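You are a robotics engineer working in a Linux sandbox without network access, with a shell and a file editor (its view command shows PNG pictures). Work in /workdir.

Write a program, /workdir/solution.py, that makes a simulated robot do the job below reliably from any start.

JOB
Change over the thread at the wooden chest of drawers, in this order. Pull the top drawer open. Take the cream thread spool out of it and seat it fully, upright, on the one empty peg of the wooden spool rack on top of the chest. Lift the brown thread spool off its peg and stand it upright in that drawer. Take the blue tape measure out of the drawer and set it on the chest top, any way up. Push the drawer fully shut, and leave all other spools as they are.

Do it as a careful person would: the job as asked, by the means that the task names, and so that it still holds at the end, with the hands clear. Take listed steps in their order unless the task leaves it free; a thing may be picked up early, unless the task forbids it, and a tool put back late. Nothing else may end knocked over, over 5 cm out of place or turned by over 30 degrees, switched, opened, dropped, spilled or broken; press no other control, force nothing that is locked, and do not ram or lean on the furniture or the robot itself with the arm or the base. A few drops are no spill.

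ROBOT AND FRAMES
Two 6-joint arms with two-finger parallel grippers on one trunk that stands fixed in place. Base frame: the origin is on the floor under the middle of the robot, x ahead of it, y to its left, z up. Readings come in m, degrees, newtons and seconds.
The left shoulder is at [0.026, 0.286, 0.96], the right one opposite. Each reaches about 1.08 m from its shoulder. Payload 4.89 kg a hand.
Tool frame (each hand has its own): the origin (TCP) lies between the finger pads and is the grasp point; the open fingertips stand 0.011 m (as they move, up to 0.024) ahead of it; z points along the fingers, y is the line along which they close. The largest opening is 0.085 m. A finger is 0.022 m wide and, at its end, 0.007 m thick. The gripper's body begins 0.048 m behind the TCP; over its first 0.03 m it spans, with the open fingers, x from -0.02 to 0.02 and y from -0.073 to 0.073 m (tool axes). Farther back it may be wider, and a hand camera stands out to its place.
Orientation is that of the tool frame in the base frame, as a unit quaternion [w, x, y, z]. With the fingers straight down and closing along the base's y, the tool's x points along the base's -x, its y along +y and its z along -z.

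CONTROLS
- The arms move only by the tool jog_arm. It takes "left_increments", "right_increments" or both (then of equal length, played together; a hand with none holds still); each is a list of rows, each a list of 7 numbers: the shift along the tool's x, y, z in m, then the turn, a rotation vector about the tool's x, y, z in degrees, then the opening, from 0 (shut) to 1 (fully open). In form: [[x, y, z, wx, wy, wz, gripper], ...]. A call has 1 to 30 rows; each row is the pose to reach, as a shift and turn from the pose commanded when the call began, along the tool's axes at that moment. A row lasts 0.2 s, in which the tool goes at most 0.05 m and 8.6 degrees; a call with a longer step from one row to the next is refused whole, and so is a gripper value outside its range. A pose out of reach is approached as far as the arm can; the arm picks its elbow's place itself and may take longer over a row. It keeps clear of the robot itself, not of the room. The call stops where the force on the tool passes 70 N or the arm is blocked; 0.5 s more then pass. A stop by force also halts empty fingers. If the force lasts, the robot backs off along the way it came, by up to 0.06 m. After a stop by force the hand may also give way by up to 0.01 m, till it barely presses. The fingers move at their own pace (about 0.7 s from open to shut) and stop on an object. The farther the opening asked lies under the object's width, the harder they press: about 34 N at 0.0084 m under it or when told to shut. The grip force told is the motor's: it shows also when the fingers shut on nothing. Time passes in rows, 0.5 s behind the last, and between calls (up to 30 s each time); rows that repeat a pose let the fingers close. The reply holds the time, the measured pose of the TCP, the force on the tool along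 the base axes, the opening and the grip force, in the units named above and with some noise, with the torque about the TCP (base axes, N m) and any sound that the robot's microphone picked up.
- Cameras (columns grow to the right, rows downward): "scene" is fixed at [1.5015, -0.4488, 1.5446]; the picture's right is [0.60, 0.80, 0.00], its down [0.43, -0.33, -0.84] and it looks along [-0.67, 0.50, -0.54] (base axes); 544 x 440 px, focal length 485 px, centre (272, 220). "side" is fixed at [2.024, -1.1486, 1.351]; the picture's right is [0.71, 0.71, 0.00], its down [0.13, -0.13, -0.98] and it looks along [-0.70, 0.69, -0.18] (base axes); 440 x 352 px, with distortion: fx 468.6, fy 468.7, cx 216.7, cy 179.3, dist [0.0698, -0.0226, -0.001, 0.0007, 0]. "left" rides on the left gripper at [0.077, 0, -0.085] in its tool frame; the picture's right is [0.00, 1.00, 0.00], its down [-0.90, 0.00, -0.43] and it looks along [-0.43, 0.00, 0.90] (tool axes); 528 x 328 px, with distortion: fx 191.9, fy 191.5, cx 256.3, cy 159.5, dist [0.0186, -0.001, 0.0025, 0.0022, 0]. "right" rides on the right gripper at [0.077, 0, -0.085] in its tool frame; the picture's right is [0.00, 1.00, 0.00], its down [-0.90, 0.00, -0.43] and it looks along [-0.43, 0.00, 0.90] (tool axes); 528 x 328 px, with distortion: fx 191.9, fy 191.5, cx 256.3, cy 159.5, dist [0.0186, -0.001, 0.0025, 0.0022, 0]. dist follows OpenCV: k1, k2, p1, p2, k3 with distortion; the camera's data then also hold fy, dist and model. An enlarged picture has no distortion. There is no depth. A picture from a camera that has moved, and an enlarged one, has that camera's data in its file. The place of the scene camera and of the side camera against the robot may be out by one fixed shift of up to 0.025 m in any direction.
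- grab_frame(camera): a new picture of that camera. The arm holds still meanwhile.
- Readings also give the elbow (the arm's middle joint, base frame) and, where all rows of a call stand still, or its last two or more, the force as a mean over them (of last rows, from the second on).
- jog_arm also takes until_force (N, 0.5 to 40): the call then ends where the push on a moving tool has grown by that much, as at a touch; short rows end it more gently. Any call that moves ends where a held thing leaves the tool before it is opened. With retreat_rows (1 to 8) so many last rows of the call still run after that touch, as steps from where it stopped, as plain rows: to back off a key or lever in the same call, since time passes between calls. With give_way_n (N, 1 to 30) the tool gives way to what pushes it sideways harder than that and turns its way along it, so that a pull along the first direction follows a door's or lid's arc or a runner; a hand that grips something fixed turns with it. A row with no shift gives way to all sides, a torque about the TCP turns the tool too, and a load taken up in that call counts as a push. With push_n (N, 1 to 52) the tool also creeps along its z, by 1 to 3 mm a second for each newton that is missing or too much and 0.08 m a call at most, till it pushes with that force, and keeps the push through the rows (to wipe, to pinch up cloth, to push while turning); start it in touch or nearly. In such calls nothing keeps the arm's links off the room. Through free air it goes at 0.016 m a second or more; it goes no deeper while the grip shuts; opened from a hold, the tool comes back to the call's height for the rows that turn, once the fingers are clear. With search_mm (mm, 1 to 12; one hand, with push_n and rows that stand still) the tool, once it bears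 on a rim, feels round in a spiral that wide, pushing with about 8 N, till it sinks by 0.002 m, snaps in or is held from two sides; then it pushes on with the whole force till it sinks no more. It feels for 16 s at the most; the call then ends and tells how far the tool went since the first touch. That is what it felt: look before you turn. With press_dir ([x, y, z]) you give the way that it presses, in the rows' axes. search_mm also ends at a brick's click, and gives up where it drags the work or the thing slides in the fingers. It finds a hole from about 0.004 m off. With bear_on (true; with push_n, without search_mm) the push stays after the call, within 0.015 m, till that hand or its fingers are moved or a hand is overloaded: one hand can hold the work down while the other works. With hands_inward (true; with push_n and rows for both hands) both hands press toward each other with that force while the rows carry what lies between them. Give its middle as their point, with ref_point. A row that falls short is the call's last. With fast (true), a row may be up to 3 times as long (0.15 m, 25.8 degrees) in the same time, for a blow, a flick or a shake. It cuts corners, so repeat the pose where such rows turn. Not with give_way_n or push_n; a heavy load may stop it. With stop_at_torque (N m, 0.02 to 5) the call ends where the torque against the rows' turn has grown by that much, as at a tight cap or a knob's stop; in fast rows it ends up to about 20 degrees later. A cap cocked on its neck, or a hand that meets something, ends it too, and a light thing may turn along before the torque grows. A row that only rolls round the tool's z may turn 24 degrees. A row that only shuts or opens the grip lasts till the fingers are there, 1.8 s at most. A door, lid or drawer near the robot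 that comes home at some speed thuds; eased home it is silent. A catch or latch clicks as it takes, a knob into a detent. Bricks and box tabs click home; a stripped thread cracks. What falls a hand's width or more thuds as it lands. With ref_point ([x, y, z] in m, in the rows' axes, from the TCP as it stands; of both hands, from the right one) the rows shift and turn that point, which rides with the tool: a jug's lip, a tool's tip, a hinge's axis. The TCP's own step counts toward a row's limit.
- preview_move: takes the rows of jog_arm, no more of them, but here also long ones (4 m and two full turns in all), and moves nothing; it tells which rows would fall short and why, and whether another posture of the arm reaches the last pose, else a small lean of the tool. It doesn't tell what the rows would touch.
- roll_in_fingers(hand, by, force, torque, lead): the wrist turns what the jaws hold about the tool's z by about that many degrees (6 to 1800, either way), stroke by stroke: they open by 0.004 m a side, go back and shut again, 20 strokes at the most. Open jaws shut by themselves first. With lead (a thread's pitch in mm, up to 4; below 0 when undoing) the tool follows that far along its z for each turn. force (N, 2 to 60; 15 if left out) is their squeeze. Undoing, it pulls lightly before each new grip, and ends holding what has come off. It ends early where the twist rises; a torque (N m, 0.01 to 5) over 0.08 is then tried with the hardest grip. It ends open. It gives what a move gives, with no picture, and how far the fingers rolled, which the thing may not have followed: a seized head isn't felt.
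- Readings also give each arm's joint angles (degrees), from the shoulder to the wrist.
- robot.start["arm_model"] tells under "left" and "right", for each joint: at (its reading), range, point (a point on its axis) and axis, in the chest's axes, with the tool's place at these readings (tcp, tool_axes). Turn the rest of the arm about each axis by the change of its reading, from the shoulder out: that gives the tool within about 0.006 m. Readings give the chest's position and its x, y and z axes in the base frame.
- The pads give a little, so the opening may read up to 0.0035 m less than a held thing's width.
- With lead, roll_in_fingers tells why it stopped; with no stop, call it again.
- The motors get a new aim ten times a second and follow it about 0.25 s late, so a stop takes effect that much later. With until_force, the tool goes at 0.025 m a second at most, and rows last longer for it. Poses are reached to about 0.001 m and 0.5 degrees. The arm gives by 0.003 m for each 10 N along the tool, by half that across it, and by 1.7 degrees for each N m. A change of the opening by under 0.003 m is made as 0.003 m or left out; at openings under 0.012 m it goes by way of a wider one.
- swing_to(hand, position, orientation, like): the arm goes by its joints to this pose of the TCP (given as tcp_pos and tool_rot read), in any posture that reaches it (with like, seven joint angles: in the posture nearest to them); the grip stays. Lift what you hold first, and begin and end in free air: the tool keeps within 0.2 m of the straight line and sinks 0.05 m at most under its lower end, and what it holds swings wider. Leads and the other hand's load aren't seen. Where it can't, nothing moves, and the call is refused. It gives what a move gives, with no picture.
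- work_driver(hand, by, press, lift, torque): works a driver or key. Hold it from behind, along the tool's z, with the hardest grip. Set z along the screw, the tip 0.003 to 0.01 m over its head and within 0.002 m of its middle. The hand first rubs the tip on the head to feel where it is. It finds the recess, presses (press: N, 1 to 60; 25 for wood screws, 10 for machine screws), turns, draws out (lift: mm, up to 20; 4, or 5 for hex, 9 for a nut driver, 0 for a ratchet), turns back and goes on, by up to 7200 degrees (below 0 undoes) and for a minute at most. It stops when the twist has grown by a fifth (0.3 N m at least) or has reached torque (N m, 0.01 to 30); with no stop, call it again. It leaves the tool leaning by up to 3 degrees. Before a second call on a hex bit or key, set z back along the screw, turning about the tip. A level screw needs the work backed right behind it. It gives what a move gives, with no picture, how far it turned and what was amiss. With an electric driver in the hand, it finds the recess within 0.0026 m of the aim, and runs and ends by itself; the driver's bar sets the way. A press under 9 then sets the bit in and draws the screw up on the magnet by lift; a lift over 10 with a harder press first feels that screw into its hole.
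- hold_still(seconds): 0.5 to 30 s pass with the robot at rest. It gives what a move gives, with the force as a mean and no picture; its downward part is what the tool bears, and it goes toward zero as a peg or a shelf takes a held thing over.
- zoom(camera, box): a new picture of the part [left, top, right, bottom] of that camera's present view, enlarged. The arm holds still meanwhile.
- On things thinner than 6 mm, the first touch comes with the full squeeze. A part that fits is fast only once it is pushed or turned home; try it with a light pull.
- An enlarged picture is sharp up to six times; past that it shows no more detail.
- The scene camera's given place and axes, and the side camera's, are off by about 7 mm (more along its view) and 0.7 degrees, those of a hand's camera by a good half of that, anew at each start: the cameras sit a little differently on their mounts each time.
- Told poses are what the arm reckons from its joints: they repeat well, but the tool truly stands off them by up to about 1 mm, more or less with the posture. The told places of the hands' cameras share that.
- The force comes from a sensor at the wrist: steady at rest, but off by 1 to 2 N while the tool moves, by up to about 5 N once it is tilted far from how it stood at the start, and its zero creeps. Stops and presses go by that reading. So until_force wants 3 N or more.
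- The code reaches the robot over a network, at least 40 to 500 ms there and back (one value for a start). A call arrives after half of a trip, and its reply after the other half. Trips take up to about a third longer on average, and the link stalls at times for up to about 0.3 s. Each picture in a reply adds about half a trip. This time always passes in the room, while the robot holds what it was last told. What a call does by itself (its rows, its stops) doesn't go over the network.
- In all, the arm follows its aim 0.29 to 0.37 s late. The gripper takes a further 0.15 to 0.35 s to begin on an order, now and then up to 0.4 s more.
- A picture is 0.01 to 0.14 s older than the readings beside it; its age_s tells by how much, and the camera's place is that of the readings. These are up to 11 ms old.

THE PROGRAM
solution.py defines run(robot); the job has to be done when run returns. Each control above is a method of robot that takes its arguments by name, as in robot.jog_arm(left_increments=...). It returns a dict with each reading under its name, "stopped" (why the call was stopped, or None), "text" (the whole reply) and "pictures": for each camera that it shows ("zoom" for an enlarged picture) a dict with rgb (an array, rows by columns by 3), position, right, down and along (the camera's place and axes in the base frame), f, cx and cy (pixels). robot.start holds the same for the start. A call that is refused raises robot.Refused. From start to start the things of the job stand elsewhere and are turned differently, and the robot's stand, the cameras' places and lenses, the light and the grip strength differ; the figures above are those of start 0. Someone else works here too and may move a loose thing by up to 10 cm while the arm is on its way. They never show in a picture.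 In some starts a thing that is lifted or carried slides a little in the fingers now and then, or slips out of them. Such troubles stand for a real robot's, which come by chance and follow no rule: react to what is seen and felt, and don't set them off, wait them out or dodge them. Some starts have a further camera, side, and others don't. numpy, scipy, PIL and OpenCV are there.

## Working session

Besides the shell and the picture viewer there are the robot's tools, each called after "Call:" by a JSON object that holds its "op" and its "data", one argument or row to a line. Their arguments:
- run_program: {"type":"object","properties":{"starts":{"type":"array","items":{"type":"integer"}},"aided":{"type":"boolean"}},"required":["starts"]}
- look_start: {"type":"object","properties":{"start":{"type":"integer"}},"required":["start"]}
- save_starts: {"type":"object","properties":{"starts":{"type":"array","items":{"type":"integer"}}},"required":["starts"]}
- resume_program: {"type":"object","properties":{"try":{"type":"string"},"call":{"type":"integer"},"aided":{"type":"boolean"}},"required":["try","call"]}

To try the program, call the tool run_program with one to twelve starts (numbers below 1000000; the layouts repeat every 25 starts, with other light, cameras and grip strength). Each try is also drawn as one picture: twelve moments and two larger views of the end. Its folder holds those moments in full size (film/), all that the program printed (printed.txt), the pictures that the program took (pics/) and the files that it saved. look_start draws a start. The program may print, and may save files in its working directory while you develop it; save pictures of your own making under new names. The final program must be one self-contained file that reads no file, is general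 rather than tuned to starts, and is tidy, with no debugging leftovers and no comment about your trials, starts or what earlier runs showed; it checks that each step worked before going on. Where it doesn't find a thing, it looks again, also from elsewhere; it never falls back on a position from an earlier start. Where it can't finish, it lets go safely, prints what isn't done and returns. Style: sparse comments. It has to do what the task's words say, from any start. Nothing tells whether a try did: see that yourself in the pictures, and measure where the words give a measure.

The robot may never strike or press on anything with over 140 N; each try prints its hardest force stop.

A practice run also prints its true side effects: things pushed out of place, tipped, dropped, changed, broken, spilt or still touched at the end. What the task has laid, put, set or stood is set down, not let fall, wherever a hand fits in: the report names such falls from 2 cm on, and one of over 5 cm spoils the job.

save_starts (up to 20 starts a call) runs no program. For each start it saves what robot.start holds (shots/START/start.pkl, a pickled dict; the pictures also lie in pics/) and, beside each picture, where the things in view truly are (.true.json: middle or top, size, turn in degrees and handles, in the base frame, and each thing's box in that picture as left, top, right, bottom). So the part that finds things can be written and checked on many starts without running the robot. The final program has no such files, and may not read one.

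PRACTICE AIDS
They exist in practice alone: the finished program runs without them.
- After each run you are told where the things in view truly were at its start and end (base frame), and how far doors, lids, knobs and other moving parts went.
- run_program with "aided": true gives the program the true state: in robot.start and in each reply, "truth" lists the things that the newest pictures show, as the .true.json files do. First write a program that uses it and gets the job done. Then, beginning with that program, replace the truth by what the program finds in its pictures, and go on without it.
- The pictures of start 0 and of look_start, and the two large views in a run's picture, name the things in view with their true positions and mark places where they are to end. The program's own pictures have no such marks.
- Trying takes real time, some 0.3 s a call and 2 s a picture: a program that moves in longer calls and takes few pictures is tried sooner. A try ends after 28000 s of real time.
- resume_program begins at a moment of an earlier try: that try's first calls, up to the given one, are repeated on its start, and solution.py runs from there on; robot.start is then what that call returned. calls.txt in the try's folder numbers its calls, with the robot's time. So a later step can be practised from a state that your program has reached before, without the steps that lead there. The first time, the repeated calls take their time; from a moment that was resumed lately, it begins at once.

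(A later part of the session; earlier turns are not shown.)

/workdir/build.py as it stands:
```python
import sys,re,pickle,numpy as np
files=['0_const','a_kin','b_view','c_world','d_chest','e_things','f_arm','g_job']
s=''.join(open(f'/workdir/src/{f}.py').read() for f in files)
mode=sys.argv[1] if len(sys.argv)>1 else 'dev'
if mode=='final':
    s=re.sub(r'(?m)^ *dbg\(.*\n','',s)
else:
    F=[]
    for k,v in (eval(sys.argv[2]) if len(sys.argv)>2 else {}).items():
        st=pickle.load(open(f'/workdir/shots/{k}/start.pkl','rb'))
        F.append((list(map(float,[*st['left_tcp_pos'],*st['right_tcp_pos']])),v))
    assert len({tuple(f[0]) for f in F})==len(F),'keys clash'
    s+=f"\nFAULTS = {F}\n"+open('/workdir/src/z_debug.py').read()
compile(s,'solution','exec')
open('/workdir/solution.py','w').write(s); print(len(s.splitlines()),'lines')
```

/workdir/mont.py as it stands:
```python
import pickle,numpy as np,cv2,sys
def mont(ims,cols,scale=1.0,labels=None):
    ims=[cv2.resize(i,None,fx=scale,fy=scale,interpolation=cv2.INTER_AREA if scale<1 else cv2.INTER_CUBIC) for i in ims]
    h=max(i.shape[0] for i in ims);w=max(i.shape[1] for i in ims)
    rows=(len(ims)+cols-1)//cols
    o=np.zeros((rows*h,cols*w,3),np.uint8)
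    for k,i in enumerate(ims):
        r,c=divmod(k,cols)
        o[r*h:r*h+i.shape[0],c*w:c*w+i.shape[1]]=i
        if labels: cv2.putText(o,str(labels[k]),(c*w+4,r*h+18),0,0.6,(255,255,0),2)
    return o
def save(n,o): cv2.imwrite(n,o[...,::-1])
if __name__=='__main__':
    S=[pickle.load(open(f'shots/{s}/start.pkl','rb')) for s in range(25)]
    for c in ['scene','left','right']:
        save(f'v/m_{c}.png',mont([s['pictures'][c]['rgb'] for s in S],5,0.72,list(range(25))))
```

```bash
cd /workdir; cat src/f_arm.py src/z_debug.py
```

```text
class Link:
    """The robot with its latest readings."""

    def __init__(self, robot):
        self.robot, self.readings = robot, dict(robot.start)

    def call(self, control, **arguments):
        try:
            reply = getattr(self.robot, control)(**arguments)
        except self.robot.Refused as refusal:
            raise Trouble(f"{control} was refused: {refusal}") from None
        self.readings.update(reply)
        return reply

    def picture(self, camera, box=None):
        if box is None:
            return View(self.call("grab_frame", camera=camera)["pictures"][camera])
        return View(self.call("zoom", camera=camera, box=box)["pictures"]["zoom"])


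class Arm:
    def __init__(self, link, name):
        self.link, self.name, self.other = link, name, None
        self.kin = Kinematics(link.readings["arm_model"][name], np.array(link.readings["chest position"]))
        self.home = self.pos, self.rot
        hand = hand_balls(FULL_GAP)[FINGER_BALLS::3]
        links, radii = arm_balls(self.kin.solve(*self.home)[1], self.rot[None])
        self.parked = np.r_[self.pos + hand[:, :3] @ self.rot.T, links[0]], np.r_[hand[:, 3] + 0.015, radii]
        self.lens = View(link.readings["pictures"][name])
        self.mount = self.rot.T @ (self.lens.origin - self.pos), self.rot.T @ self.lens.axes
        self.eye_error, self.tint = None, np.ones(3)
        self.opening, self.load = FULL_GAP, NO_LOAD

    def read(self, key):
        return np.array(self.link.readings[f"{self.name}_{key}"], float)

    @property
    def pos(self):
        return self.read("tcp_pos")

    @property
    def rot(self):
        return Rotation.from_quat(np.roll(self.read("tool_rot"), -1)).as_matrix()

    @property
    def gap(self):
        return float(self.read("finger_gap"))

    @property
    def joints(self):
        return np.radians(self.read("joint angles"))[Kinematics.JOINTS]

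    def clearance(self, pos, rot, solids, gap, load=NO_LOAD):
        """The room to spare in each pose, against the solids, the robot itself and the limits of the joints."""
        pos = np.atleast_2d(pos)
        rot = np.broadcast_to(rot, (len(pos), 3, 3))
        _, chain, margin = self.kin.solve(pos, rot)
        room = np.minimum((margin - 0.08) * 0.3, 0.05)
        ok = room > -0.02
        if ok.any():
            balls = np.r_[hand_balls(gap), load]
            hand = pos[ok, None] + balls[:, :3] @ np.swapaxes(rot[ok], 1, 2)
            links, radii = arm_balls(chain[ok], rot[ok])
            spare = np.clip(-balls[:, 2] * 0.05, 0, 0.008)
            other, other_radii = self.other.parked
            room[ok] = np.min([
                room[ok],
                (solids.distance(hand) - balls[:, 3] - spare).min(1),
                (solids.distance(links[:, 2:]) - radii[2:] - 0.015).min(1),
                2 * (ball_gap(hand[:, FINGER_BALLS:], balls[FINGER_BALLS:, 3], links[:, :17], radii[:17]) - 0.028),
                ball_gap(np.concatenate([hand[:, ::7], links], 1), np.r_[balls[::7, 3], radii],
                         other[None], other_radii) - 0.05], 0)
        return room

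    def effort(self, pos, rot):
        return np.linalg.norm((self.kin.solve(pos, rot)[0] - self.joints) * JOINT_WEIGHTS, axis=1)

    def jog(self, shifts, turns, **options):
        rows = [[*shift, *turn, self.opening / FULL_GAP] for shift, turn in zip(shifts.tolist(), turns.tolist())]
        stopped = self.link.call("jog_arm", **{f"{self.name}_increments": rows}, **options)["stopped"]
        dbg(" jog", self.name, len(rows), self.pos, self.read("contact_force"), self.gap, options, stopped)
        if stopped and not ("until_force" in options and "as was asked" in stopped):
            raise Trouble(f"the {self.name} arm was stopped: {stopped}")
        return bool(stopped)

    def follow(self, pos, rot, step, **options):
        """Plays a path, easing in and out; tells whether a touch ended it."""
        turns = Rotation.from_matrix(rot)
        lengths = np.maximum(np.linalg.norm(np.diff(pos, axis=0), axis=1) / step,
                             (turns[:-1].inv() * turns[1:]).magnitude() / math.radians(7))
        along = np.r_[0, np.cumsum(lengths + 1e-6)]
        pieces = math.ceil(along[-1] / 23)
        count = math.ceil(along[-1] / pieces) + 2
        speed = np.minimum(np.minimum(np.arange(count) + 1, count - np.arange(count)), 3)
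        for piece in range(pieces):
            marks = np.minimum((piece + np.cumsum(speed) / speed.sum()) / pieces * along[-1], along[-1])
            places = np.column_stack([np.interp(marks, along, axis) for axis in np.transpose(pos)])
            attitudes = Slerp(along, turns)(marks).as_matrix()
            if self.jog((places - self.pos) @ self.rot, np.degrees(rotv(self.rot.T @ attitudes)), **options):
                return True
            if np.linalg.norm(places[-1] - self.pos) > 0.02:
                raise Trouble(f"the {self.name} arm fell short of its way")
        return False

    def line(self, pos, rot=None, step=0.02, **options):
        rot = self.rot if rot is None else rot
        return self.follow(np.array([self.pos, pos]), np.array([self.rot, rot]), step, **options)

    def fingers(self, gap):
        if abs(gap - self.opening) > 0.002:
            self.opening = min(gap, FULL_GAP)
            self.jog(np.zeros((1, 3)), np.zeros((1, 3)))

    def feel_in(self, way):
        """Feels round till the held thing finds its hole, and pushes it home."""
        rows = [[0] * 6 + [self.opening / FULL_GAP]] * 10
        self.link.call("jog_arm", **{f"{self.name}_increments": rows}, push_n=6, search_mm=4,
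                       press_dir=(way @ self.rot).tolist())
        dbg("feel", self.link.readings["text"])

    def route(self, pos, rot, solids):
        """Poses along a clear way, found on a small roadmap in joint space."""
        gap = max(self.gap, self.opening)
        ends = np.array([self.joints, self.kin.solve(pos, rot)[0][0]])
        end_pos, end_rot = self.kin.forward(ends)
        end_room = self.clearance(end_pos, end_rot, solids, gap, self.load)

        def poses_and_spare(q):
            p, r = self.kin.forward(q)
            away = np.linalg.norm(p[:, None] - end_pos, axis=2)
            need = np.minimum((end_room - 0.003 + 0.1 * np.maximum(away - 0.03, 0)).min(1), 0.025)
            return p, r, self.clearance(p, r, solids, gap, self.load) - need

        def leg(a, b):
            return poses_and_spare(np.linspace(a, b, int(np.abs((b - a) * JOINT_WEIGHTS).sum() / 0.02) + 2))

        chance = np.random.default_rng(0)
        lifts = [p + UP * rise + unit((self.kin.foot - p) * (1, 1, 0)) * back
                 for p in end_pos for rise in (0.05, 0.12, 0.22) for back in (0, 0.08)]
        lifted, _, margin = self.kin.solve(np.array(lifts), np.repeat(end_rot, 6, 0))
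        known = np.r_[ends, lifted[margin > 0.1], [self.kin.q0]]
        mix = chance.dirichlet(np.full(len(known), 0.2), 80) @ known + chance.normal(0, 0.12, (80, 6)) / JOINT_WEIGHTS
        nodes = np.r_[known[2:], np.clip(mix, *self.kin.limits.T)]
        nodes = np.r_[ends, nodes[poses_and_spare(nodes)[2] > 0.005][:45]]
        cost = np.linalg.norm((nodes[:, None] - nodes) * JOINT_WEIGHTS, axis=2) + 0.1
        ways, queue = {}, [(0, 0, 0, 0)]
        while queue and 1 not in ways:
            _, spent, node, parent = heapq.heappop(queue)
            if node in ways:
                continue
            way = leg(nodes[parent], nodes[node])
            if node == 0 or way[2].min() >= 0:
                ways[node] = ways.get(parent, []) + [way[:2]] * (node > 0)
                for k in set(range(len(nodes))) - set(ways):
                    heapq.heappush(queue, (spent + cost[node, k] + cost[k, 1], spent + cost[node, k], k, node))
        if 1 not in ways:
            raise Trouble(f"no clear way for the {self.name} arm")
        dbg(" route", self.name, len(ways[1]), end_room)
        return [np.concatenate(part) for part in zip(*ways[1])]

    def travel(self, pos, rot, solids):
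        if np.linalg.norm(pos - self.pos) > 0.003 or np.linalg.norm(rotv(rot @ self.rot.T)) > 0.03:
            self.follow(*self.route(pos, rot, solids), 0.035 if len(self.load) else 0.045)
        if np.linalg.norm(pos - self.pos) > 0.004 or np.linalg.norm(rotv(rot @ self.rot.T)) > 0.02:
            self.line(pos, rot)

    def corrected(self, view):
        if self.eye_error is not None and not view.corrected:
            view = view.moved(self.eye_error[:3], self.eye_error[3:])
            view.corrected = True
        return view

    def look(self, points=None, shots=1):
        """A picture from the hand's camera, enlarged on these points, with the hand and its load masked."""
        lens, box = copy.copy(self.lens), None
        lens.origin, lens.axes = self.pos + self.rot @ self.mount[0], self.rot @ self.mount[1]
        if points is not None:
            px = np.clip(lens.project(points), 0, lens.size)
            half = lens.size * np.clip(np.max(np.ptp(px, axis=0) / lens.size), 0.2, 1) / 2
            middle = np.clip((px.min(0) + px.max(0)) / 2, half, lens.size - half)
            box = np.r_[middle - half, middle + half].round().astype(int).tolist()
        view, *more = (self.link.picture(self.name, box) for _ in range(shots))
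        if more:
            view.rgb = np.mean([shot.rgb for shot in (view, *more)], 0, np.float32)
        view.origin, view.axes, view.tint = lens.origin, lens.axes, self.tint
        view, balls = self.corrected(view), np.r_[hand_balls(self.gap)[:-2], self.load]
        view.hide(self.pos + balls[:, :3] @ self.rot.T, balls[:, 3] + 0.003)
        dbg("view", view, self)
        return view


import pickle, time, traceback
np.set_printoptions(precision=4, suppress=True, linewidth=220)
_LOG = open("log.txt", "w"); _VIEWS = []; _JOB = [None]; _T0 = time.time()
def _fmt(a):
    if isinstance(a, Frame): return f"F({a.origin[0]:.4f},{a.origin[1]:.4f},{math.degrees(a.yaw):.2f})"
    if isinstance(a, Thing): return f"T({a.foot},h{a.size[2]:.4f}" + (f",yaw{math.degrees(a.yaw):.1f}" if a.yaw is not None else "") + (f",c{np.round(a.colour,2)}" if a.colour is not None else "") + ")"
    if isinstance(a, dict) and a and isinstance(next(iter(a.values())), Thing): return "".join(f"\n    {k}: {_fmt(v)}" for k, v in a.items())
    if isinstance(a, list) and a and isinstance(a[0], Thing): return "".join(f"\n    {_fmt(v)}" for v in a)
    if isinstance(a, tuple): return " ".join(map(_fmt, a))
    if isinstance(a, float): return f"{a:.4f}"
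    return str(a)
def dbg(*a):
    if a[0] == "view":
        view, arm = a[1:]
        _VIEWS.append(dict(view=view.__dict__, arm=arm.name, pos=arm.pos, rot=arm.rot, gap=arm.gap, truth=arm.link.readings.get("truth"), eye=arm.eye_error, out=_JOB[0].out))
        a = (" view", len(_VIEWS) - 1, round(view.focal[0]))
    r = _JOB[0].link.readings if _JOB[0] else {}
    print(f"[{_N[0]} {r.get('clock', 0):.0f} {time.time() - _T0:.0f}]", *map(_fmt, a), file=_LOG, flush=True)
_N = [0]
_init, _call, _run = Job.__init__, Link.call, run
_FAULTS = []
def _new_init(self, robot):
    _init(self, robot); _JOB[0] = self
    for key, faults in FAULTS:
        if np.allclose(key, np.r_[robot.start["left_tcp_pos"], robot.start["right_tcp_pos"]], atol=2e-4): _FAULTS.extend(faults)
def _new_call(self, control, **k):
    _N[0] += 1
    return _call(self, control, **k)
_bring, _lower = Handler.bring, Handler.lower
def _what(job):
    t = job.held.thing
    return "tape" if t.colour is None and t.yaw is not None else "cream" if t.colour is not None and t.colour[1] > 0.4 else "brown"
def _new_bring(self, goal):
    if _FAULTS and _FAULTS[0][0] == _what(self):
        _, u, v, z = _FAULTS.pop(0)
        arm = self.arm; spot = self.chest.at(u, v, z); solids = self.solids()
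        rot = attitudes(np.radians(np.arange(0, 360, 10)), [self.held.lean]); pos = self.held.standing(spot, rot)
        score = merit(arm.clearance(pos, rot, solids, 0.06)) - arm.effort(pos, rot)
        arm.travel(pos[score.argmax()], rot[score.argmax()], solids)
        arm.line(arm.pos, rotm(arm.rot[:, 1] * 0.3) @ arm.rot)
        was = arm.opening; arm.fingers(self.held.opening); arm.fingers(was)
        dbg("INJECTED drop", spot); raise Trouble("injected drop")
    return _bring(self, goal)
def _new_lower(self, spot, rot, stages):
    if _FAULTS and _FAULTS[0][0] == "peg" and len(stages) > 1:
        spot = spot + self.chest.axes @ np.array([*_FAULTS.pop(0)[1:], 0]); dbg("INJECTED offset")
    return _lower(self, spot, rot, stages)
Job.__init__, Link.call, Handler.bring, Handler.lower = _new_init, _new_call, _new_bring, _new_lower
def run(robot):
    try:
        _run(robot)
    except Exception:
        print(traceback.format_exc()[-900:]); print(traceback.format_exc(), file=_LOG, flush=True)
    finally:
        pickle.dump(_VIEWS, open("views.pkl", "wb"))
```

```bash
cd /workdir; sed -n 1,370p src/g_job.py
```

```text
def merit(room):
    """Rises with the room to spare, steeply where there is little."""
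    return np.where(room > 0.001, -0.04 / (np.abs(room) + 0.001), -np.inf)


def spread(arm, spots, bonus):
    """A goal: a few of the best spots, well apart and near the arm, with a bonus for each spot and heading."""
    kept = []
    for i in np.argsort(8 * np.linalg.norm(spots - arm.kin.foot, axis=1) - bonus):
        if len(kept) < 14 and all(np.linalg.norm(spots[i] - spots[k]) > 0.05 for k in kept):
            kept.append(i)
    return spots[kept], np.tile(bonus[kept, None], 24)


def halo(point, radius):
    return point + radius * np.array(list(itertools.product((-1, 1), repeat=3)))


def rise_over(feet):
    return np.where(feet[..., 2:] < RIM_Z, 0.125, 0.066) * UP


def gather(things, solids):
    for thing in things:
        thing.add_to(solids)
    return solids


class Room:
    """What is known of the chest and the things at it."""

    def __init__(self):
        self.chest = self.rack = self.free_peg = self.brown_peg = None
        self.out = 0.0
        self.racked, self.loose, self.reels = {}, {FLOOR_Z: [], TOP_Z: []}, []

    def peg(self, index):
        return self.rack.at(PEGS[index] + UP * RACK_Z)

    def knob(self, side, out):
        return self.chest.at(side * KNOB_U, KNOB_V - out, KNOB_Z)

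    def top(self):
        return self.chest.area(TOP_HALF, TOP_Z)

    def drawer(self, back=INSIDE_V[1]):
        front, back = INSIDE_V[0] - self.out, back - self.out
        return self.chest.area((INSIDE_U, (back - front) / 2), FLOOR_Z, v=(front + back) / 2)

    def open_part(self):
        return self.drawer(self.out - TOP_HALF[1])

    def in_sight(self, eyes, points, margin=0.012):
        """Whether the drawer's walls and the chest's top leave these points in sight."""
        def crosses(area):
            sight = eyes - points
            return area.covers(points + sight * (area.z - points[..., 2:]) / sight[..., 2:])

        rim = self.drawer().raised(RIM_Z - FLOOR_Z, -margin)
        slot = self.open_part().raised(TOP_Z - BOARD - FLOOR_Z, (1, -margin))
        return (points[..., 2] > RIM_Z) | crosses(rim) & crosses(slot) & ~crosses(self.top().raised(0, margin))

    def furniture(self, out):
        solids, (half_u, half_v), both = Solids(), TOP_HALF, np.array([-1, 1])

        def block(*spans):
            low, high = np.sort(spans).T
            solids.box(self.chest.at((low + high) / 2), (high - low) / 2, self.chest.yaw)

        solids.box(*BEAM)
        solids.post(np.zeros(3), 0.05, 2.0)
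        block(both * half_u, both * half_v, (TOP_Z - BOARD, TOP_Z if self.rack else TOP_Z + 0.17))
        block(both * half_u, (FRONT_V, half_v), (0, 0.735))
        block(both * half_u, (INSIDE_V[1] - out, half_v), (0, TOP_Z - BOARD))
        block(both * FRONT_U, (FRONT_V - out, INSIDE_V[0] - WALL - out), (0.735, TOP_Z - BOARD))
        block(both * INSIDE_U, (FRONT_V - out, INSIDE_V[0] - out), (0.735, RIM_Z))
        block(both * INSIDE_U, (FRONT_V - out, 0), (0.735, FLOOR_Z))
        for side in both:
            block((side * INSIDE_U, side * (INSIDE_U + WALL)), (FRONT_V - out, 0), (0.735, RIM_Z))
            block((side * INSIDE_U, side * half_u), (FRONT_V, half_v), (0, TOP_Z - BOARD))
        # Keep out of where a wall may be behind, low furniture ahead, and tall things at the end away from the rack.
        block(both * 3, (half_v + 0.035, 1), (0, 3))
        block(both * 3, (-3, -0.72), (0, 0.8))
        if self.rack:
            far = -np.sign(self.chest.local(self.rack.origin)[0])
            block((far * 0.1, far * half_u), (-0.1, half_v), (TOP_Z, TOP_Z + 0.16))
            block((far * 0.48, far * 2), (-half_v, half_v), (0, 1.33))
            solids.box(self.rack.at(0, 0, TOP_Z), (*RACK_HALF, RACK_Z - TOP_Z), self.rack.yaw)
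            for peg in set(range(len(PEGS))) - set(self.racked):
                solids.post(self.peg(peg), 0.003, PEG_H)
        return solids

    def solids(self, but=None):
        solids = self.furniture(self.out)
        for side in (-1, 1):
            solids.post(self.knob(side, self.out) - UP * KNOB_WIDTH / 2, KNOB_WIDTH / 2, KNOB_WIDTH)
        things = itertools.chain(self.racked.values(), *self.loose.values())
        return gather((thing for thing in things if not thing.same(but)), solids)

    def note(self, thing):
        self.loose[FLOOR_Z if thing.foot[2] < RIM_Z else TOP_Z].append(thing)

    def forget(self, thing):
        self.racked = {peg: other for peg, other in self.racked.items() if not other.same(thing)}
        self.loose = {z: [other for other in things if not other.same(thing)] for z, things in self.loose.items()}


class Scout(Room):
    """Finds things with the cameras."""

    def __init__(self, robot):
        super().__init__()
        self.link = Link(robot)
        self.arms = left, right = [Arm(self.link, name) for name in ("left", "right")]
        left.other, right.other = right, left
        self.arm = self.grain = None
        self.fresh, self.looked, self.overviews = {}, [], []

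    def use(self, arm):
        if self.arm not in (None, arm):
            self.arm.travel(*self.arm.home, self.solids())
        self.arm = arm

    def use_nearest(self, point):
        if self.arm is None or not len(self.arm.load):
            self.use(min(self.arms, key=lambda arm: np.linalg.norm((arm.kin.foot - point)[:2])))

    def look_at(self, points):
        """An enlarged view; of the drawer, only what shows through its opening counts."""
        view = self.arm.look(points)
        if points[:, 2].mean() < RIM_Z:
            px = np.mgrid[:view.size[0]:4, :view.size[1]:4].T + 1.5
            inside = self.in_sight(view.origin, view.hit(px, UP * FLOOR_Z), 0.003)
            view.clear &= cv2.resize(inside.astype(np.uint8), view.size.tolist())
        return view

    def look_over(self, area, points):
        """Enlarged views of the points in the two halves of an area."""
        return [self.look_at(points[side * area.frame.local(points)[:, 0] > -0.07]) for side in (-1, 1)]

    def vantage(self, eye_area, points, weights=None, variety=1.0):
        """Goes to the place in this area that shows most of these points and differs from the earlier ones."""
        arm, eyes = self.arm, eye_area.points(max(eye_area.half.min() / 1.2, 0.07))
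        rot = attitudes(self.chest.yaw + np.radians(np.arange(0, 360, 22.5)), (5, 20, 35, 50, 65))
        in_sight = np.repeat(self.in_sight(eyes[:, None], points, 0.003), len(rot), 0)
        eyes, rot = np.repeat(eyes, len(rot), 0), np.tile(rot, (len(eyes), 1, 1))
        pos, axes = eyes - rot @ arm.mount[0], rot @ arm.mount[1]
        x, y, depth = np.moveaxis((points - eyes[:, None]) @ axes, -1, 0)
        shown = in_sight & (np.abs(x) < 1.25 * depth) & (y > -0.75 * depth) & (y < 0.18 * depth)
        score = 8 * np.average(shown, 1, weights) - 0.6 * arm.effort(pos, rot)
        score += np.min([np.minimum(10 * np.linalg.norm(eyes - eye, axis=1), 2)
                         + variety * np.minimum(np.linalg.norm(rotv(rot @ attitude.T), axis=1), variety)
                         for eye, attitude in self.looked] or [0], 0)
        solids = self.solids()
        keep = np.argsort(-score - 100 * (arm.kin.solve(pos, rot)[2] > 0.15))[:600]
        score = score[keep] + 0.5 * merit(arm.clearance(pos[keep], rot[keep], solids, FULL_GAP, arm.load) - 0.01)
        if not np.isfinite(score.max()):
            raise OutOfReach("there is no place to look from")
        best = keep[score.argmax()]
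        dbg("vantage", arm.name, self.chest.local(eyes[best]), score.max())
        if not len(arm.load):
            arm.fingers(FULL_GAP)
        arm.travel(pos[best], rot[best], solids)
        self.looked.append((eyes[best], rot[best]))

    def find_chest(self):
        """Finds the chest roughly with the fixed camera, then exactly with a hand's."""
        self.use(None)
        view = self.link.picture("scene")
        places = search_chest(view)
        rack = fit_rack(find_discs(view, places[0][1].area(TOP_HALF + 0.3, RACK_Z + SPOOL_H)), places[0][1].yaw)

        def bears_rack(chest):
            return rack and chest.area(TOP_HALF, 0).covers(rack.origin) and abs(math.sin(rack.yaw - chest.yaw)) < 0.12

        self.chest = max(places, key=lambda place: place[0] * (1.3 if bears_rack(place[1]) else 1))[1]
        self.rack, self.racked = None, {}
        dbg("rough", self.chest, rack)
        self.use_nearest((rack or self.chest).origin)
        self.vantage(self.chest.area((0.55, 0.2), TOP_Z + 0.5, v=-0.2), self.top().points(0.1))
        view = self.arm.look()
        self.chest = search_chest(view, self.chest)[0][1]
        ends = self.top().raised(RACK_Z + SPOOL_H - TOP_Z)
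        tops = np.concatenate([find_discs(half, ends) for half in self.look_over(ends, ends.points(0.1))])
        self.rack = fit_rack(tops, self.chest.yaw)
        dbg("overview", self.chest, self.rack)
        if self.rack is None:
            raise Trouble("the spool rack was not found")
        self.racked = {peg: Thing(self.peg(peg)) for peg in range(len(PEGS))}
        self.looked = []
        closer = self.survey_rack()
        self.overviews = [self.arm.corrected(view)]
        self.chest = search_chest(self.overviews[0], self.chest)[0][1]
        self.chest, agreeing = fit_chest(self.chest, self.overviews + closer, 0.024)
        dbg("chest", self.chest, agreeing)
        if min(agreeing) < 12:
            raise Trouble("the chest's top was not made out")

    def find_pegs(self):
        self.survey_rack()
        empty = set(range(len(PEGS))) - set(self.racked)
        ranking = sorted((unlike(spool.colour, BROWN), peg) for peg, spool in self.racked.items())
        (best, brown), (second, _) = ranking[:2]
        dbg("pegs", empty, brown, best, second)
        if len(empty) != 1 or best > min(0.35, second - 0.04):
            raise Trouble("the rack does not show a brown spool and one empty peg")
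        self.free_peg, self.brown_peg = empty.pop(), brown

    def survey_rack(self, spools=len(PEGS) - 1):
        """Looks at the rack from several sides, which also tells how the hand's camera sits on its mount."""
        arm, z, views, close = self.arm, RACK_Z + SPOOL_H, [], []
        if "rack" in self.fresh and arm.eye_error is not None:
            return self.fresh["rack"]

        def refit(pictures, margin):
            area = self.rack.area(np.add(RACK_HALF, margin), z)
            tops = np.concatenate([find_discs(view, area) for view in pictures])
            self.rack = fit_rack(tops, self.rack.yaw) or self.rack
            return tops, pegs_under(self.rack, tops)

        for _ in range(6):
            self.vantage(self.rack.area(0.25, RACK_Z + 0.3), self.rack.at(PEGS * 1.7 + UP * z),
                         variety=2.5 if arm.eye_error is None else 1.0)
            views.append(arm.look())
            refit(views, 0.11)
            close.append(arm.look(self.rack.area(RACK_HALF, z - 0.01).points(1)))
            if arm.eye_error is None:
                arm.eye_error = calibrate(close, self.rack)
                dbg("calibrated", arm.name, arm.eye_error)
                views, close = ([arm.corrected(view) for view in pictures] for pictures in (views, close))
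            if arm.eye_error is not None and len(close) > 1:
                tops, pegs = refit(close, 0.035)
                if len(set(pegs) - {-1}) >= spools:
                    break
        else:
            raise Trouble("the spool rack was not made out")
        arm.tint = wood_tint(views, self.top())
        middles = {peg: np.median(tops[pegs == peg], 0) for peg in set(pegs.tolist()) - {-1}}
        self.racked = {peg: Thing(top - UP * SPOOL_H, colour=side_colour(close, top)) for peg, top in middles.items()}
        dbg("rack", self.rack, arm.tint, self.racked)
        self.fresh["rack"] = views
        return views

    def survey(self, level):
        """Looks over the drawer's floor or the chest's top, and notes what stands on it."""
        if level.z in self.fresh:
            return self.fresh[level.z]
        self.use_nearest(level.middle)
        self.survey_rack()
        points, views = np.concatenate([level.raised(rise, -0.015).points(0.04) for rise in (0, 0.06)]), []
        eyes = self.open_part().raised(0.4, (-0.03, -0.075)) if level.z == FLOOR_Z else level.raised(0.4, -0.03)
        times = np.zeros(len(points))
        while len(views) < 8 and (np.mean(times < 1) > 0.01 or np.mean(times < 2) > 0.15):
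            self.vantage(eyes, points, 0.2 ** np.minimum(times, 2))
            views += self.look_over(level, points)
            times += views[-1].shows(points) | views[-2].shows(points)
            dbg("hidden", np.mean(times < 1), np.mean(times < 2))
        for spool in self.racked.values():
            spool.hide_in(views)
        tape = find_tape(views, level)
        self.loose[level.z], self.fresh[level.z] = find_spools(views, level) + [tape] * bool(tape), views
        dbg("survey", self.loose[level.z])
        for thing in self.loose[level.z]:
            thing.hide_in(views)
        return views

    def search_spool(self, colour, height=SPOOL_H):
        """The spool or reel of this colour, standing or lying; reels that stand in their places are passed over."""
        for level in (self.drawer(), self.top()):
            views = self.survey(level)
            spools = [thing for thing in self.loose[level.z] if thing.yaw is None
                      and thing.is_reel() == (height < SPOOL_H) and not any(map(thing.same, self.reels))]
            best = min(spools, default=None,
                       key=lambda spool: unlike(spool.colour, colour) + 15 * abs(spool.length - height))
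            if best and unlike(best.colour, colour) < 0.36:
                return upright(best.foot, height, colour)
            lying = find_lying(views, level, colour, height)
            if lying:
                self.note(lying)
                return self.tell_ends(lying)
        raise Trouble("the spool was not found")

    def rack_grain(self):
        """The grain of the thread on the rack's spools, all the way round."""
        self.use_nearest(self.rack.origin)
        self.survey_rack()
        tops, grain = self.rack.area(RACK_HALF, RACK_Z + SPOOL_H), 0
        for u, v in ((-0.17, -0.13), (0.17, -0.13), (0.17, 0.13), (-0.17, 0.13)):
            with contextlib.suppress(OutOfReach):
                self.vantage(self.rack.area(0.05, RACK_Z + 0.2, u, v), tops.points(0.05))
            view = self.arm.look(tops.raised(-0.02).points(1), shots=2)
            for top in sorted(find_discs(view, tops), key=lambda top: np.linalg.norm(top - view.origin)):
                spool = Thing(top - UP * SPOOL_H)
                if not spool.same(Thing(self.peg(self.free_peg))):
                    grain += thread_grain(view, spool.middle, UP, self.rack.axes[:, 0])
                spool.hide_in([view])
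        return grain

    def tell_ends(self, spool):
        """A fallen spool, turned so that the end taken for its top is its top."""
        if self.grain is None and not spool.is_reel():
            self.grain = self.rack_grain()
        self.use_nearest(spool.foot)
        self.survey_rack()
        points, votes = halo(spool.middle, 0.022), 0
        for _ in range(5):
            self.vantage(Area(spool.foot + UP * 0.24, 0.13), points)
            view = self.arm.look(points, shots=4)
            seen = find_lying([view], Area(spool.foot, 0.02), spool.colour, spool.length)
            if spool.same(seen):
                seen = seen.turned_like(spool)
                votes += top_evidence(view, seen, self.grain) - top_evidence(view, seen.turned(math.pi), self.grain)
            dbg("ends", spool, seen, votes)
            if abs(votes) > 1.5:
                break
        return spool.turned(math.pi * (votes < 0))

    def search_tape(self):
        for level in (self.drawer(), self.top()):
            self.survey(level)
            for thing in self.loose[level.z]:
                if thing.yaw is not None and not thing.lying:
                    return thing
        raise Trouble("the tape measure was not found")

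    def see_again(self, thing):
        """The thing as it shows from close by; None if it is not about there."""
        view, near = self.look_at(halo(thing.middle, 0.05)), Area(thing.foot, 0.06)
        if thing.yaw is None:
            tops = find_discs(view, Area(thing.top, 0.03))
            return next(filter(thing.same, (upright(top - UP * thing.length, thing.length, thing.colour)
                                            for top in tops)), None)
        if thing.lying:
            now = find_lying([view], near, thing.colour, thing.length)
        else:
            now = find_tape([view], near, [thing.flat])
        return now and now.turned_like(thing)

    def check_around(self, foot):
        """Makes sure that nothing unknown has come to stand near this spot of the drawer."""
        view, near = self.look_at(halo(foot, 0.09)), Area(foot, 0.09)
        known = gather(self.loose[FLOOR_Z], Solids())
        for point in [spool.middle for spool in find_spools([view], near)] + [dark_blue_patch(view, near)]:
            if point is not None and known.distance(point[None]) > 0.015:
                dbg("unknown", point)
                raise Trouble("something in the drawer has been moved")


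class Handler(Scout):
    """Takes things and sets them down. A goal is a method that tells spots, and a bonus for each spot and heading."""

    def __init__(self, robot):
        super().__init__(robot)
        self.held, self.way_back, self.fallen = None, None, False

    def headings(self, bonus):
        return self.chest.yaw + np.tile(np.linspace(0, 2 * math.pi, bonus.shape[1], endpoint=False), len(bonus))

    def onto_peg(self, *_):
        return self.peg(self.free_peg)[None], np.zeros((1, 72))

    def free_floor(self, arm, thing, area=None):
        need = thing.size[:2].max() / 2 + 0.024
        spots = (area or self.open_part().raised(0, -need - 0.007)).points(0.02)
        room = gather(self.loose[FLOOR_Z], Solids()).distance(spots + UP * 0.02, need + 0.032)
        return spread(arm, spots[room > need], 60 * room[room > need])

    def bare_top(self, arm, _):
```

```bash
cd /workdir; sed -n 371,720p src/g_job.py
```

```text
        spots, room = bare_spots(self.overviews + self.survey_rack(), self.top())
        room = np.minimum(room, self.solids().distance(spots + UP * 0.04) + 0.02)
        return spread(arm, spots[room > 0.036], 150 * np.minimum(room[room > 0.036], 0.055))

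    def anywhere(self, arm, thing):
        spots, bonus = map(np.concatenate, zip(self.free_floor(arm, thing), self.bare_top(arm, thing)))
        return spots, bonus - 7 * (spots[:, 2:] > RIM_Z)

    def room_to_raise(self, arm, spool):
        """Where and how a spool may be laid so that the hand can stand it up."""
        spots, bonus = self.anywhere(arm, spool)
        feet, solids, merits = np.repeat(spots, bonus.shape[1], 0), self.solids(), []
        for grip, rot in spool.raising_holds(self.headings(bonus)):
            taking = self.descent(arm, grip, grip.tcp(feet + UP * SPOOL_R, rot), rot, rise_over(feet), solids)
            merits.append(taking + self.best_place(arm, grip, spots, bonus, solids)[0])
        return spots, bonus + np.max(merits, 0).reshape(bonus.shape)

    def descent(self, arm, grip, pos, rot, way, solids):
        """The merit of each straight way from pos + way to pos."""
        way = np.broadcast_to(way, pos.shape)
        loaded_from = 0.25 if way[:, :2].any() else 1
        room = np.where(arm.kin.solve(pos + way, rot)[2] > 0.08, 1.0, -1.0)
        for share in (0, 1, 0.45, 0.25, 0.7, 0.1):
            ok, load = room > 0.001, grip.balls if share >= loaded_from else NO_LOAD
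            if ok.any():
                here = arm.clearance(pos[ok] + way[ok] * share, rot[ok], solids, grip.opening, load)
                room[ok] = np.minimum(room[ok], here)
        seen = self.in_sight(pos + way + rot @ arm.mount[0], pos + rot @ grip.middle + UP * grip.thing.size[2] / 2)
        return merit(room) - 0.7 * arm.effort(pos, rot) - 4 * ~seen

    def best_place(self, arm, grip, spots, bonus, solids):
        """The merit, the spot and the attitude of the best way to set a thing down."""
        if not len(spots):
            return -np.inf, None, None
        feet, rot = np.repeat(spots, bonus.shape[1], 0), grip.attitudes(self.headings(bonus))
        score = self.descent(arm, grip, grip.standing(feet, rot), rot, rise_over(feet), solids) + bonus.ravel()
        return score.max(), feet[score.argmax()], rot[score.argmax()]

    def plan(self, thing, holds, goal):
        """The arm, the grip, the attitude and the way in that suit both the thing and its goal."""
        solids, rise = self.solids(thing), rise_over(thing.foot)
        places = {arm: goal(arm, holds[0][0].thing) for arm in self.arms}
        for slanted in (False, True):
            picks, plans = [], []
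            for arm, (grip, rot) in itertools.product(self.arms, holds):
                way = rot[:, :, 2] / rot[:, 2:, 2] * rise[2] if slanted else np.tile(rise, (len(rot), 1))
                score = self.descent(arm, grip, grip.tcp(thing.middle, rot), rot, way, solids)
                best = score.argmax()
                picks.append((score[best] - grip.cost - 1.5 * (arm.eye_error is None), arm, grip, rot[best], way[best]))
            for score, arm, grip, rot, way in sorted(picks, key=lambda pick: -pick[0]):
                if np.isfinite(score) and len(plans) < (40 if len(places[arm][0]) == 1 else 4):
                    score += self.best_place(arm, grip, *places[arm], solids)[0]
                    plans += [(score, arm, grip, rot, way)] * bool(np.isfinite(score))
            if plans:
                dbg("plan", *[(p[0], p[1].name, p[2].lean, p[2].middle, p[3][:, 2] @ self.chest.axes, slanted) for p in [max(plans, key=lambda plan: plan[0])]])
                return max(plans, key=lambda plan: plan[0])[1:]
            if thing.foot[2] > RIM_Z:
                break
        raise OutOfReach("it is out of the hands' reach")

    def approach(self, thing, goal, holds):
        """Brings a hand over the thing, and plans anew where the close view of it does not suit the plan."""
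        for _ in range(3):
            arm, grip, rot, way = self.plan(thing, holds(thing), goal)
            self.use(arm)
            self.survey_rack()
            arm.fingers(grip.opening)
            arm.travel(grip.tcp(thing.middle, rot) + way, rot, self.solids())
            now = self.see_again(thing) if self.in_sight(arm.pos + rot @ arm.mount[0], thing.top) else thing
            dbg("again", thing, now)
            if now is None:
                break
            agreed = np.linalg.norm(now.foot - thing.foot) < 0.007 and abs(now.turn_from(thing)) < 0.25
            now = thing.halfway_to(now) if agreed else now
            rots = np.array([rot, rotm(UP * now.turn_from(thing)) @ rot])
            planned, left = self.descent(arm, grip, grip.tcp([thing.middle, now.middle], rots), rots, way,
                                         self.solids(thing))
            if now.yaw is not None:
                self.forget(thing)
                self.note(now)
            if agreed and left > 2 * planned - 3:
                return now, grip, rots[1], way
            thing = now
        raise Trouble("it is no longer where it was")

    def pick(self, thing, goal, holds=Thing.holds):
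        thing, grip, rot, way = self.approach(thing, goal, holds)
        arm, pos = self.arm, grip.tcp(thing.middle, rot)
        if thing.foot[2] < RIM_Z:
            self.check_around(thing.foot)
        self.way_back = grip.opening, pos + way
        arm.line(pos + way * (thing.top[2] + 0.036 - pos[2]) / way[2], rot)
        if arm.line(pos, rot, step=0.005, until_force=4) and np.linalg.norm(arm.pos - pos) > 0.004:
            raise Trouble("the hand met something on its way down")
        grip.middle = grip.middle + (pos - arm.pos) @ rot * (1, 0, 1)
        arm.fingers(thing.size.min() - 0.012)
        dbg("gripped", arm.gap, arm.read("contact_force"), arm.pos - pos)
        if not arm.opening + 0.004 < arm.gap < grip.width + 0.006:
            raise Trouble("the fingers missed it")
        self.held, arm.load = grip, grip.balls
        self.forget(thing)
        self.back_off()
        self.check_hold()

    def holding(self):
        return self.held is not None and self.arm.gap > self.arm.opening + 0.004

    def check_hold(self):
        if not self.holding():
            raise Trouble("it slipped out of the fingers")

    def back_off(self):
        way_back, self.way_back = self.way_back, None
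        if way_back:
            self.arm.line(way_back[1], step=0.015)

    def let_go(self):
        if self.way_back:
            self.arm.fingers(self.way_back[0])
        self.held, self.arm.load = None, NO_LOAD
        self.back_off()

    def bring(self, goal):
        """Carries the held thing over the best spot of the goal."""
        arm, grip = self.arm, self.held
        score, spot, rot = self.best_place(arm, grip, *goal(arm, grip.thing), self.solids())
        if not np.isfinite(score):
            raise Trouble("there is no place for it in reach")
        dbg("bring", self.chest.local(spot), score, rot[:, 2] @ self.chest.axes)
        arm.travel(grip.standing(spot, rot) + rise_over(spot), rot, self.solids())
        self.check_hold()
        self.way_back = grip.opening, arm.pos
        return spot, rot

    def lower(self, spot, rot, stages):
        """Goes down by stages, ever more gently, till the held thing bears; tells how far above the spot that was."""
        arm, pos = self.arm, self.held.standing(spot, rot)
        arm.line(pos + UP * stages[0], rot)
        for height in (*stages[1:], -0.01):
            if arm.line(pos + UP * height, rot, step=0.003, until_force=4):
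                break
        self.check_hold()
        dbg("lowered", arm.pos - pos, arm.read("contact_force"))
        return arm.pos[2] - pos[2]

    def set_down(self, goal):
        spot, rot = self.bring(goal)
        if spot[2] < RIM_Z:
            self.check_around(spot)
        if not -0.008 < self.lower(spot, rot, [0.03]) < 0.02:
            raise Trouble("it did not come to rest where it should")
        placed = self.held.left_at(spot, rot)
        self.let_go()
        now = self.see_again(placed)
        dbg("placed", placed, now)
        if now is None or not now.same(placed):
            raise Trouble("it does not stand where it was set down")
        self.note(now)
        return now

    def move(self, thing, goal, holds=Thing.holds):
        self.pick(thing, goal, holds)
        return self.set_down(goal)

    def stand_up(self, spool):
        """Stands a fallen spool up; where the hand has no room for that, it is first laid elsewhere."""
        if not spool.lying:
            return spool
        try:
            return self.move(spool, self.anywhere, Thing.raising_holds)
        except OutOfReach:
            spool = self.move(spool, self.room_to_raise)
        return self.move(spool, self.anywhere, Thing.raising_holds)


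class Job(Handler):
    def take_knob(self, goal):
        """Grips the knob that suits the whole way of the drawer best."""
        stations = np.linspace(self.out, goal, 4)
        scenes = [gather([*self.racked.values(), *self.loose[TOP_Z]], self.furniture(out)) for out in stations]
        slews, leans = np.array([0, -10, 10, -20, 20]), (45, 55, 62, 70, 78)
        rot, inward, options = attitudes(self.chest.yaw + np.radians(90 + slews), leans), self.chest.axes[:, 1], []
        for arm, side in itertools.product(self.arms, (-1, 1)):
            rooms = [arm.clearance(self.knob(side, out) - inward * 0.007 - back * rot[:, :, 2], rot, solids, 0.06)
                     + 0.01 * (back == 0) for out, solids in zip(stations, scenes) for back in (0, 0.08)]
            score = merit(np.min(rooms, 0) - 0.004) - 0.1 * np.repeat(np.abs(slews), len(leans))
            options.append((score.max() - 0.3 * (arm is not self.arm), arm, side, rot[score.argmax()]))
        score, arm, side, rot = max(options, key=lambda option: option[0])
        dbg("knob", np.array([o[0] for o in options]), arm.name, side, rot[:, 2] @ self.chest.axes)
        if not np.isfinite(score):
            raise Trouble("no knob is in reach")
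        self.use(arm)
        knob = self.knob(side, self.out)
        arm.fingers(0.06)
        arm.travel(knob - inward * 0.007 - 0.08 * rot[:, 2], rot, self.solids())
        offset = knob_offset(arm.look(), self.chest, knob)
        dbg("knob offset", offset)
        if offset is None or abs(offset) > 0.012:
            raise Trouble("the knob is not where it should be")
        self.way_back = 0.06, arm.pos
        if arm.line(knob - inward * 0.007, rot, until_force=8):
            raise Trouble("the hand met something on its way to the knob")
        arm.fingers(KNOB_WIDTH - 0.012)
        if abs(arm.gap - KNOB_WIDTH) > 0.005:
            raise Trouble("the knob was missed")

    def slide_drawer(self, goal):
        """Draws the drawer out or pushes it in, and eases it against its stop."""
        self.take_knob(goal)
        arm, rot, outward = self.arm, self.arm.rot, -self.chest.axes[:, 1]
        shut, way = arm.pos - outward * self.out, outward if goal else -outward
        end, to_stop, stuck = shut + outward * goal, goal in (0, TRAVEL), False
        try:
            if abs(goal - self.out) > 0.012:
                stuck = arm.line(end - way * 0.008 * to_stop, rot, step=0.006, until_force=30, give_way_n=10)
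            if to_stop and not stuck:
                drag = -arm.read("contact_force") @ way
                arm.line(end + way * 0.011, rot, step=0.001, until_force=float(np.clip(25 - drag, 12, 25)))
        finally:
            self.out = float(np.clip(dot(arm.pos - shut, outward), 0, TRAVEL))
            self.way_back, self.loose[FLOOR_Z] = (0.06, arm.pos - 0.08 * rot[:, 2]), []
        dbg("slid", dot(arm.pos - shut, outward))
        if abs(arm.gap - KNOB_WIDTH) > 0.006 or abs(self.out - goal) > (0.008 if goal else 0.001):
            raise Trouble("the drawer did not go all the way")
        self.let_go()

    def open_drawer(self):
        """Opens the drawer all the way, or as far as the robot's own beam leaves room."""
        beam, outs = Solids(), np.linspace(0, TRAVEL, 70)
        beam.box(*BEAM)
        fronts = np.array([self.chest.area((FRONT_U, 0), BEAM[0][2], v=FRONT_V - out).points(0.02) for out in outs])
        self.slide_drawer(outs[np.minimum.accumulate(beam.distance(fronts).min(1)) > 0.004].max(initial=0.0))

    def seated(self):
        spool = self.racked.get(self.free_peg)
        return spool is not None and np.linalg.norm(spool.foot - self.peg(self.free_peg)) < 0.004

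    def seat_cream(self):
        self.survey_rack()
        if self.seated():
            return
        cream = self.search_spool(CREAM)
        self.reels = self.reels or [thing for thing in self.loose[FLOOR_Z] if thing.is_reel()]
        self.pick(self.stand_up(cream), self.onto_peg)
        rot = self.bring(self.onto_peg)[1]
        tops = find_discs(self.arm.look(), self.rack.area(np.add(RACK_HALF, 0.03), RACK_Z + SPOOL_H))
        pegs = pegs_under(self.rack, tops)
        dbg("rack again", self.rack, settle_rack(self.rack, tops), pegs)
        if np.sum(pegs >= 0) < 3 or self.free_peg in pegs:
            raise Trouble("the rack is not as it was")
        surveyed = self.peg(self.free_peg)
        self.rack = settle_rack(self.rack, tops)
        spot = self.peg(self.free_peg)
        if np.linalg.norm(spot - surveyed) < 0.008:
            spot = (spot + surveyed) / 2
        above = self.lower(spot, rot, [PEG_H + 0.016, PEG_H + 0.006])
        if above > 0.02:
            self.arm.feel_in(-UP)
            above = self.arm.pos[2] - self.held.standing(spot, rot)[2]
            dbg("felt", self.arm.pos - self.held.standing(spot, rot))
        if above > 0.02:
            raise Trouble("the spool did not go down the peg")
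        self.let_go()
        self.racked[self.free_peg] = Thing(spot)
        del self.fresh["rack"]
        self.survey_rack(len(PEGS))
        dbg("seated", self.racked[self.free_peg].foot - self.peg(self.free_peg))
        if not self.seated():
            raise Trouble("the spool is not down on its peg")

    def stow(self, spool):
        standing = self.stand_up(spool)
        if not spool.lying or standing.foot[2] > RIM_Z:
            self.move(standing, self.free_floor)

    def stow_brown(self):
        self.survey(self.drawer())
        self.survey_rack()
        brown = self.racked.get(self.brown_peg) or self.search_spool(BROWN)
        self.stow(brown)

    def lay_out_tape(self):
        self.move(self.search_tape(), self.bare_top)

    def tidy_drawer(self):
        """Stands up again, or puts back, what a falling thing has upset in the drawer."""
        if not self.fallen:
            return
        brown = self.search_spool(BROWN)
        if brown.lying or brown.foot[2] > RIM_Z:
            self.stow(brown)
        for reel in self.reels:
            if reel.colour is not None and not any(reel.same(thing, 0.04) for thing in self.loose[FLOOR_Z]):
                dbg("strayed", reel)
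                strayed = self.stand_up(self.search_spool(reel.colour, REEL_H))
                self.move(strayed, functools.partial(self.free_floor, area=Area(reel.foot, 0.02)))

    def shut_drawer(self):
        self.slide_drawer(0.0)

    def stand_clear(self):
        self.use(None)

    def free_hand(self):
        """Brings the hand into free air; what it still holds is set down first."""
        if self.held:
            self.link.call("hold_still", seconds=1.5)
        if self.holding():
            self.back_off()
            self.survey(self.drawer())
            self.set_down(self.anywhere)
            self.fresh.clear()
        elif self.arm:
            self.fallen |= self.held is not None
            self.let_go()

    def attempt(self, step, tries=6):
        """Tries a step till it works; after a trouble, everything is looked at anew, and from other places."""
        self.looked = []
        for _ in range(tries):
            try:
                self.free_hand()
                step()
                return True
            except Trouble as trouble:
                print(f"{step.__name__.replace('_', ' ')}: {trouble}")
                dbg("TROUBLE", trouble)
                self.fresh.clear()
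        return False


def run(robot):
    job = Job(robot)
    steps = [(job.find_chest, "find the chest"),
             (job.find_pegs, "find the empty peg and the brown spool"),
             (job.open_drawer, "open the top drawer"),
             (job.seat_cream, "seat the cream spool"),
             (job.stow_brown, "stand the brown spool in the drawer"),
             (job.lay_out_tape, "set the tape measure on the top"),
             (job.tidy_drawer, "put right what a fall may have upset in the drawer"),
             (job.shut_drawer, "shut the drawer")]
    undone, stuck = [], False
    for step, words in steps:
        if stuck or not job.attempt(step):
            undone.append(words)
            stuck = stuck or step != job.tidy_drawer
    if not job.attempt(job.stand_clear, 3):
        undone.append("take the hands clear")
    print("Not done: " + "; ".join(undone) if undone else "Done.")
```

```bash
cd /workdir; cp -r src old/src_v5; cat lg.sh; cat lib.py | head -60; python3 build.py dev "{26:[('brown',-.13,-.19,1.03)],31:[('brown',-.2,-.32,.88)],30:[('cream',-.105,-.31,.87)],33:[('cream',0.0,-.47,.87)]}"
```

```text
#!/bin/bash
grep -vE " view | route | jog |vantage|tapefit|^    [0-9]:" runs/$1/log.txt | cut -c1-${2:-170}
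import glob,pickle,json,time
for _f in ('0_const','a_kin','b_view','c_world','d_chest','e_things','f_arm','g_job'):
    try: _s=open(f'/workdir/src/{_f}.py').read()
    except FileNotFoundError: continue
    exec(compile(_s,_f,'exec'))
def dbg(*a): pass
from mont import mont,save
np.set_printoptions(precision=4,suppress=True,linewidth=200)
def truth(s):
    T={}
    for f in glob.glob(f'/workdir/shots/{s}/pics/*.true.json'):
        for t in json.load(open(f))['things']: T[t['name']]=t
    return T
def true_chest(s):
    t=truth(s%25)['notions chest top']; return Frame(*t['top'][:2],math.radians(t['yaw']))
def start(s): return pickle.load(open(f'/workdir/shots/{s}/start.pkl','rb'))
STARTS=sorted(int(d.split('/')[-1]) for d in glob.glob('/workdir/shots/*'))
def wrap(a): return (a+math.pi)%(2*math.pi)-math.pi

def views(run):
    out=[]
    for d in pickle.load(open(f'/workdir/runs/{run}/views.pkl','rb')):
        v=View.__new__(View); v.tint=np.array([1,.97,.88]); v.corrected=d['eye'] is not None; v.__dict__.update(d['view']); v.info=d; out.append(v)
    return out
class Stub:
    def __init__(s,st): s.start=st
def fake_job(s,out=0.0):
    j=Job(Stub(start(s))); j.chest=true_chest(s); j.rack=Frame(*j.chest.at(-.25,-.085,0)[:2],j.chest.yaw)
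    j.racked={k:Thing(j.peg(k)) for k in range(1,10)}; j.out=out; j.arm=j.arms[0]; j.free_peg=0; j.brown_peg=9
    return j
1836 lines
```

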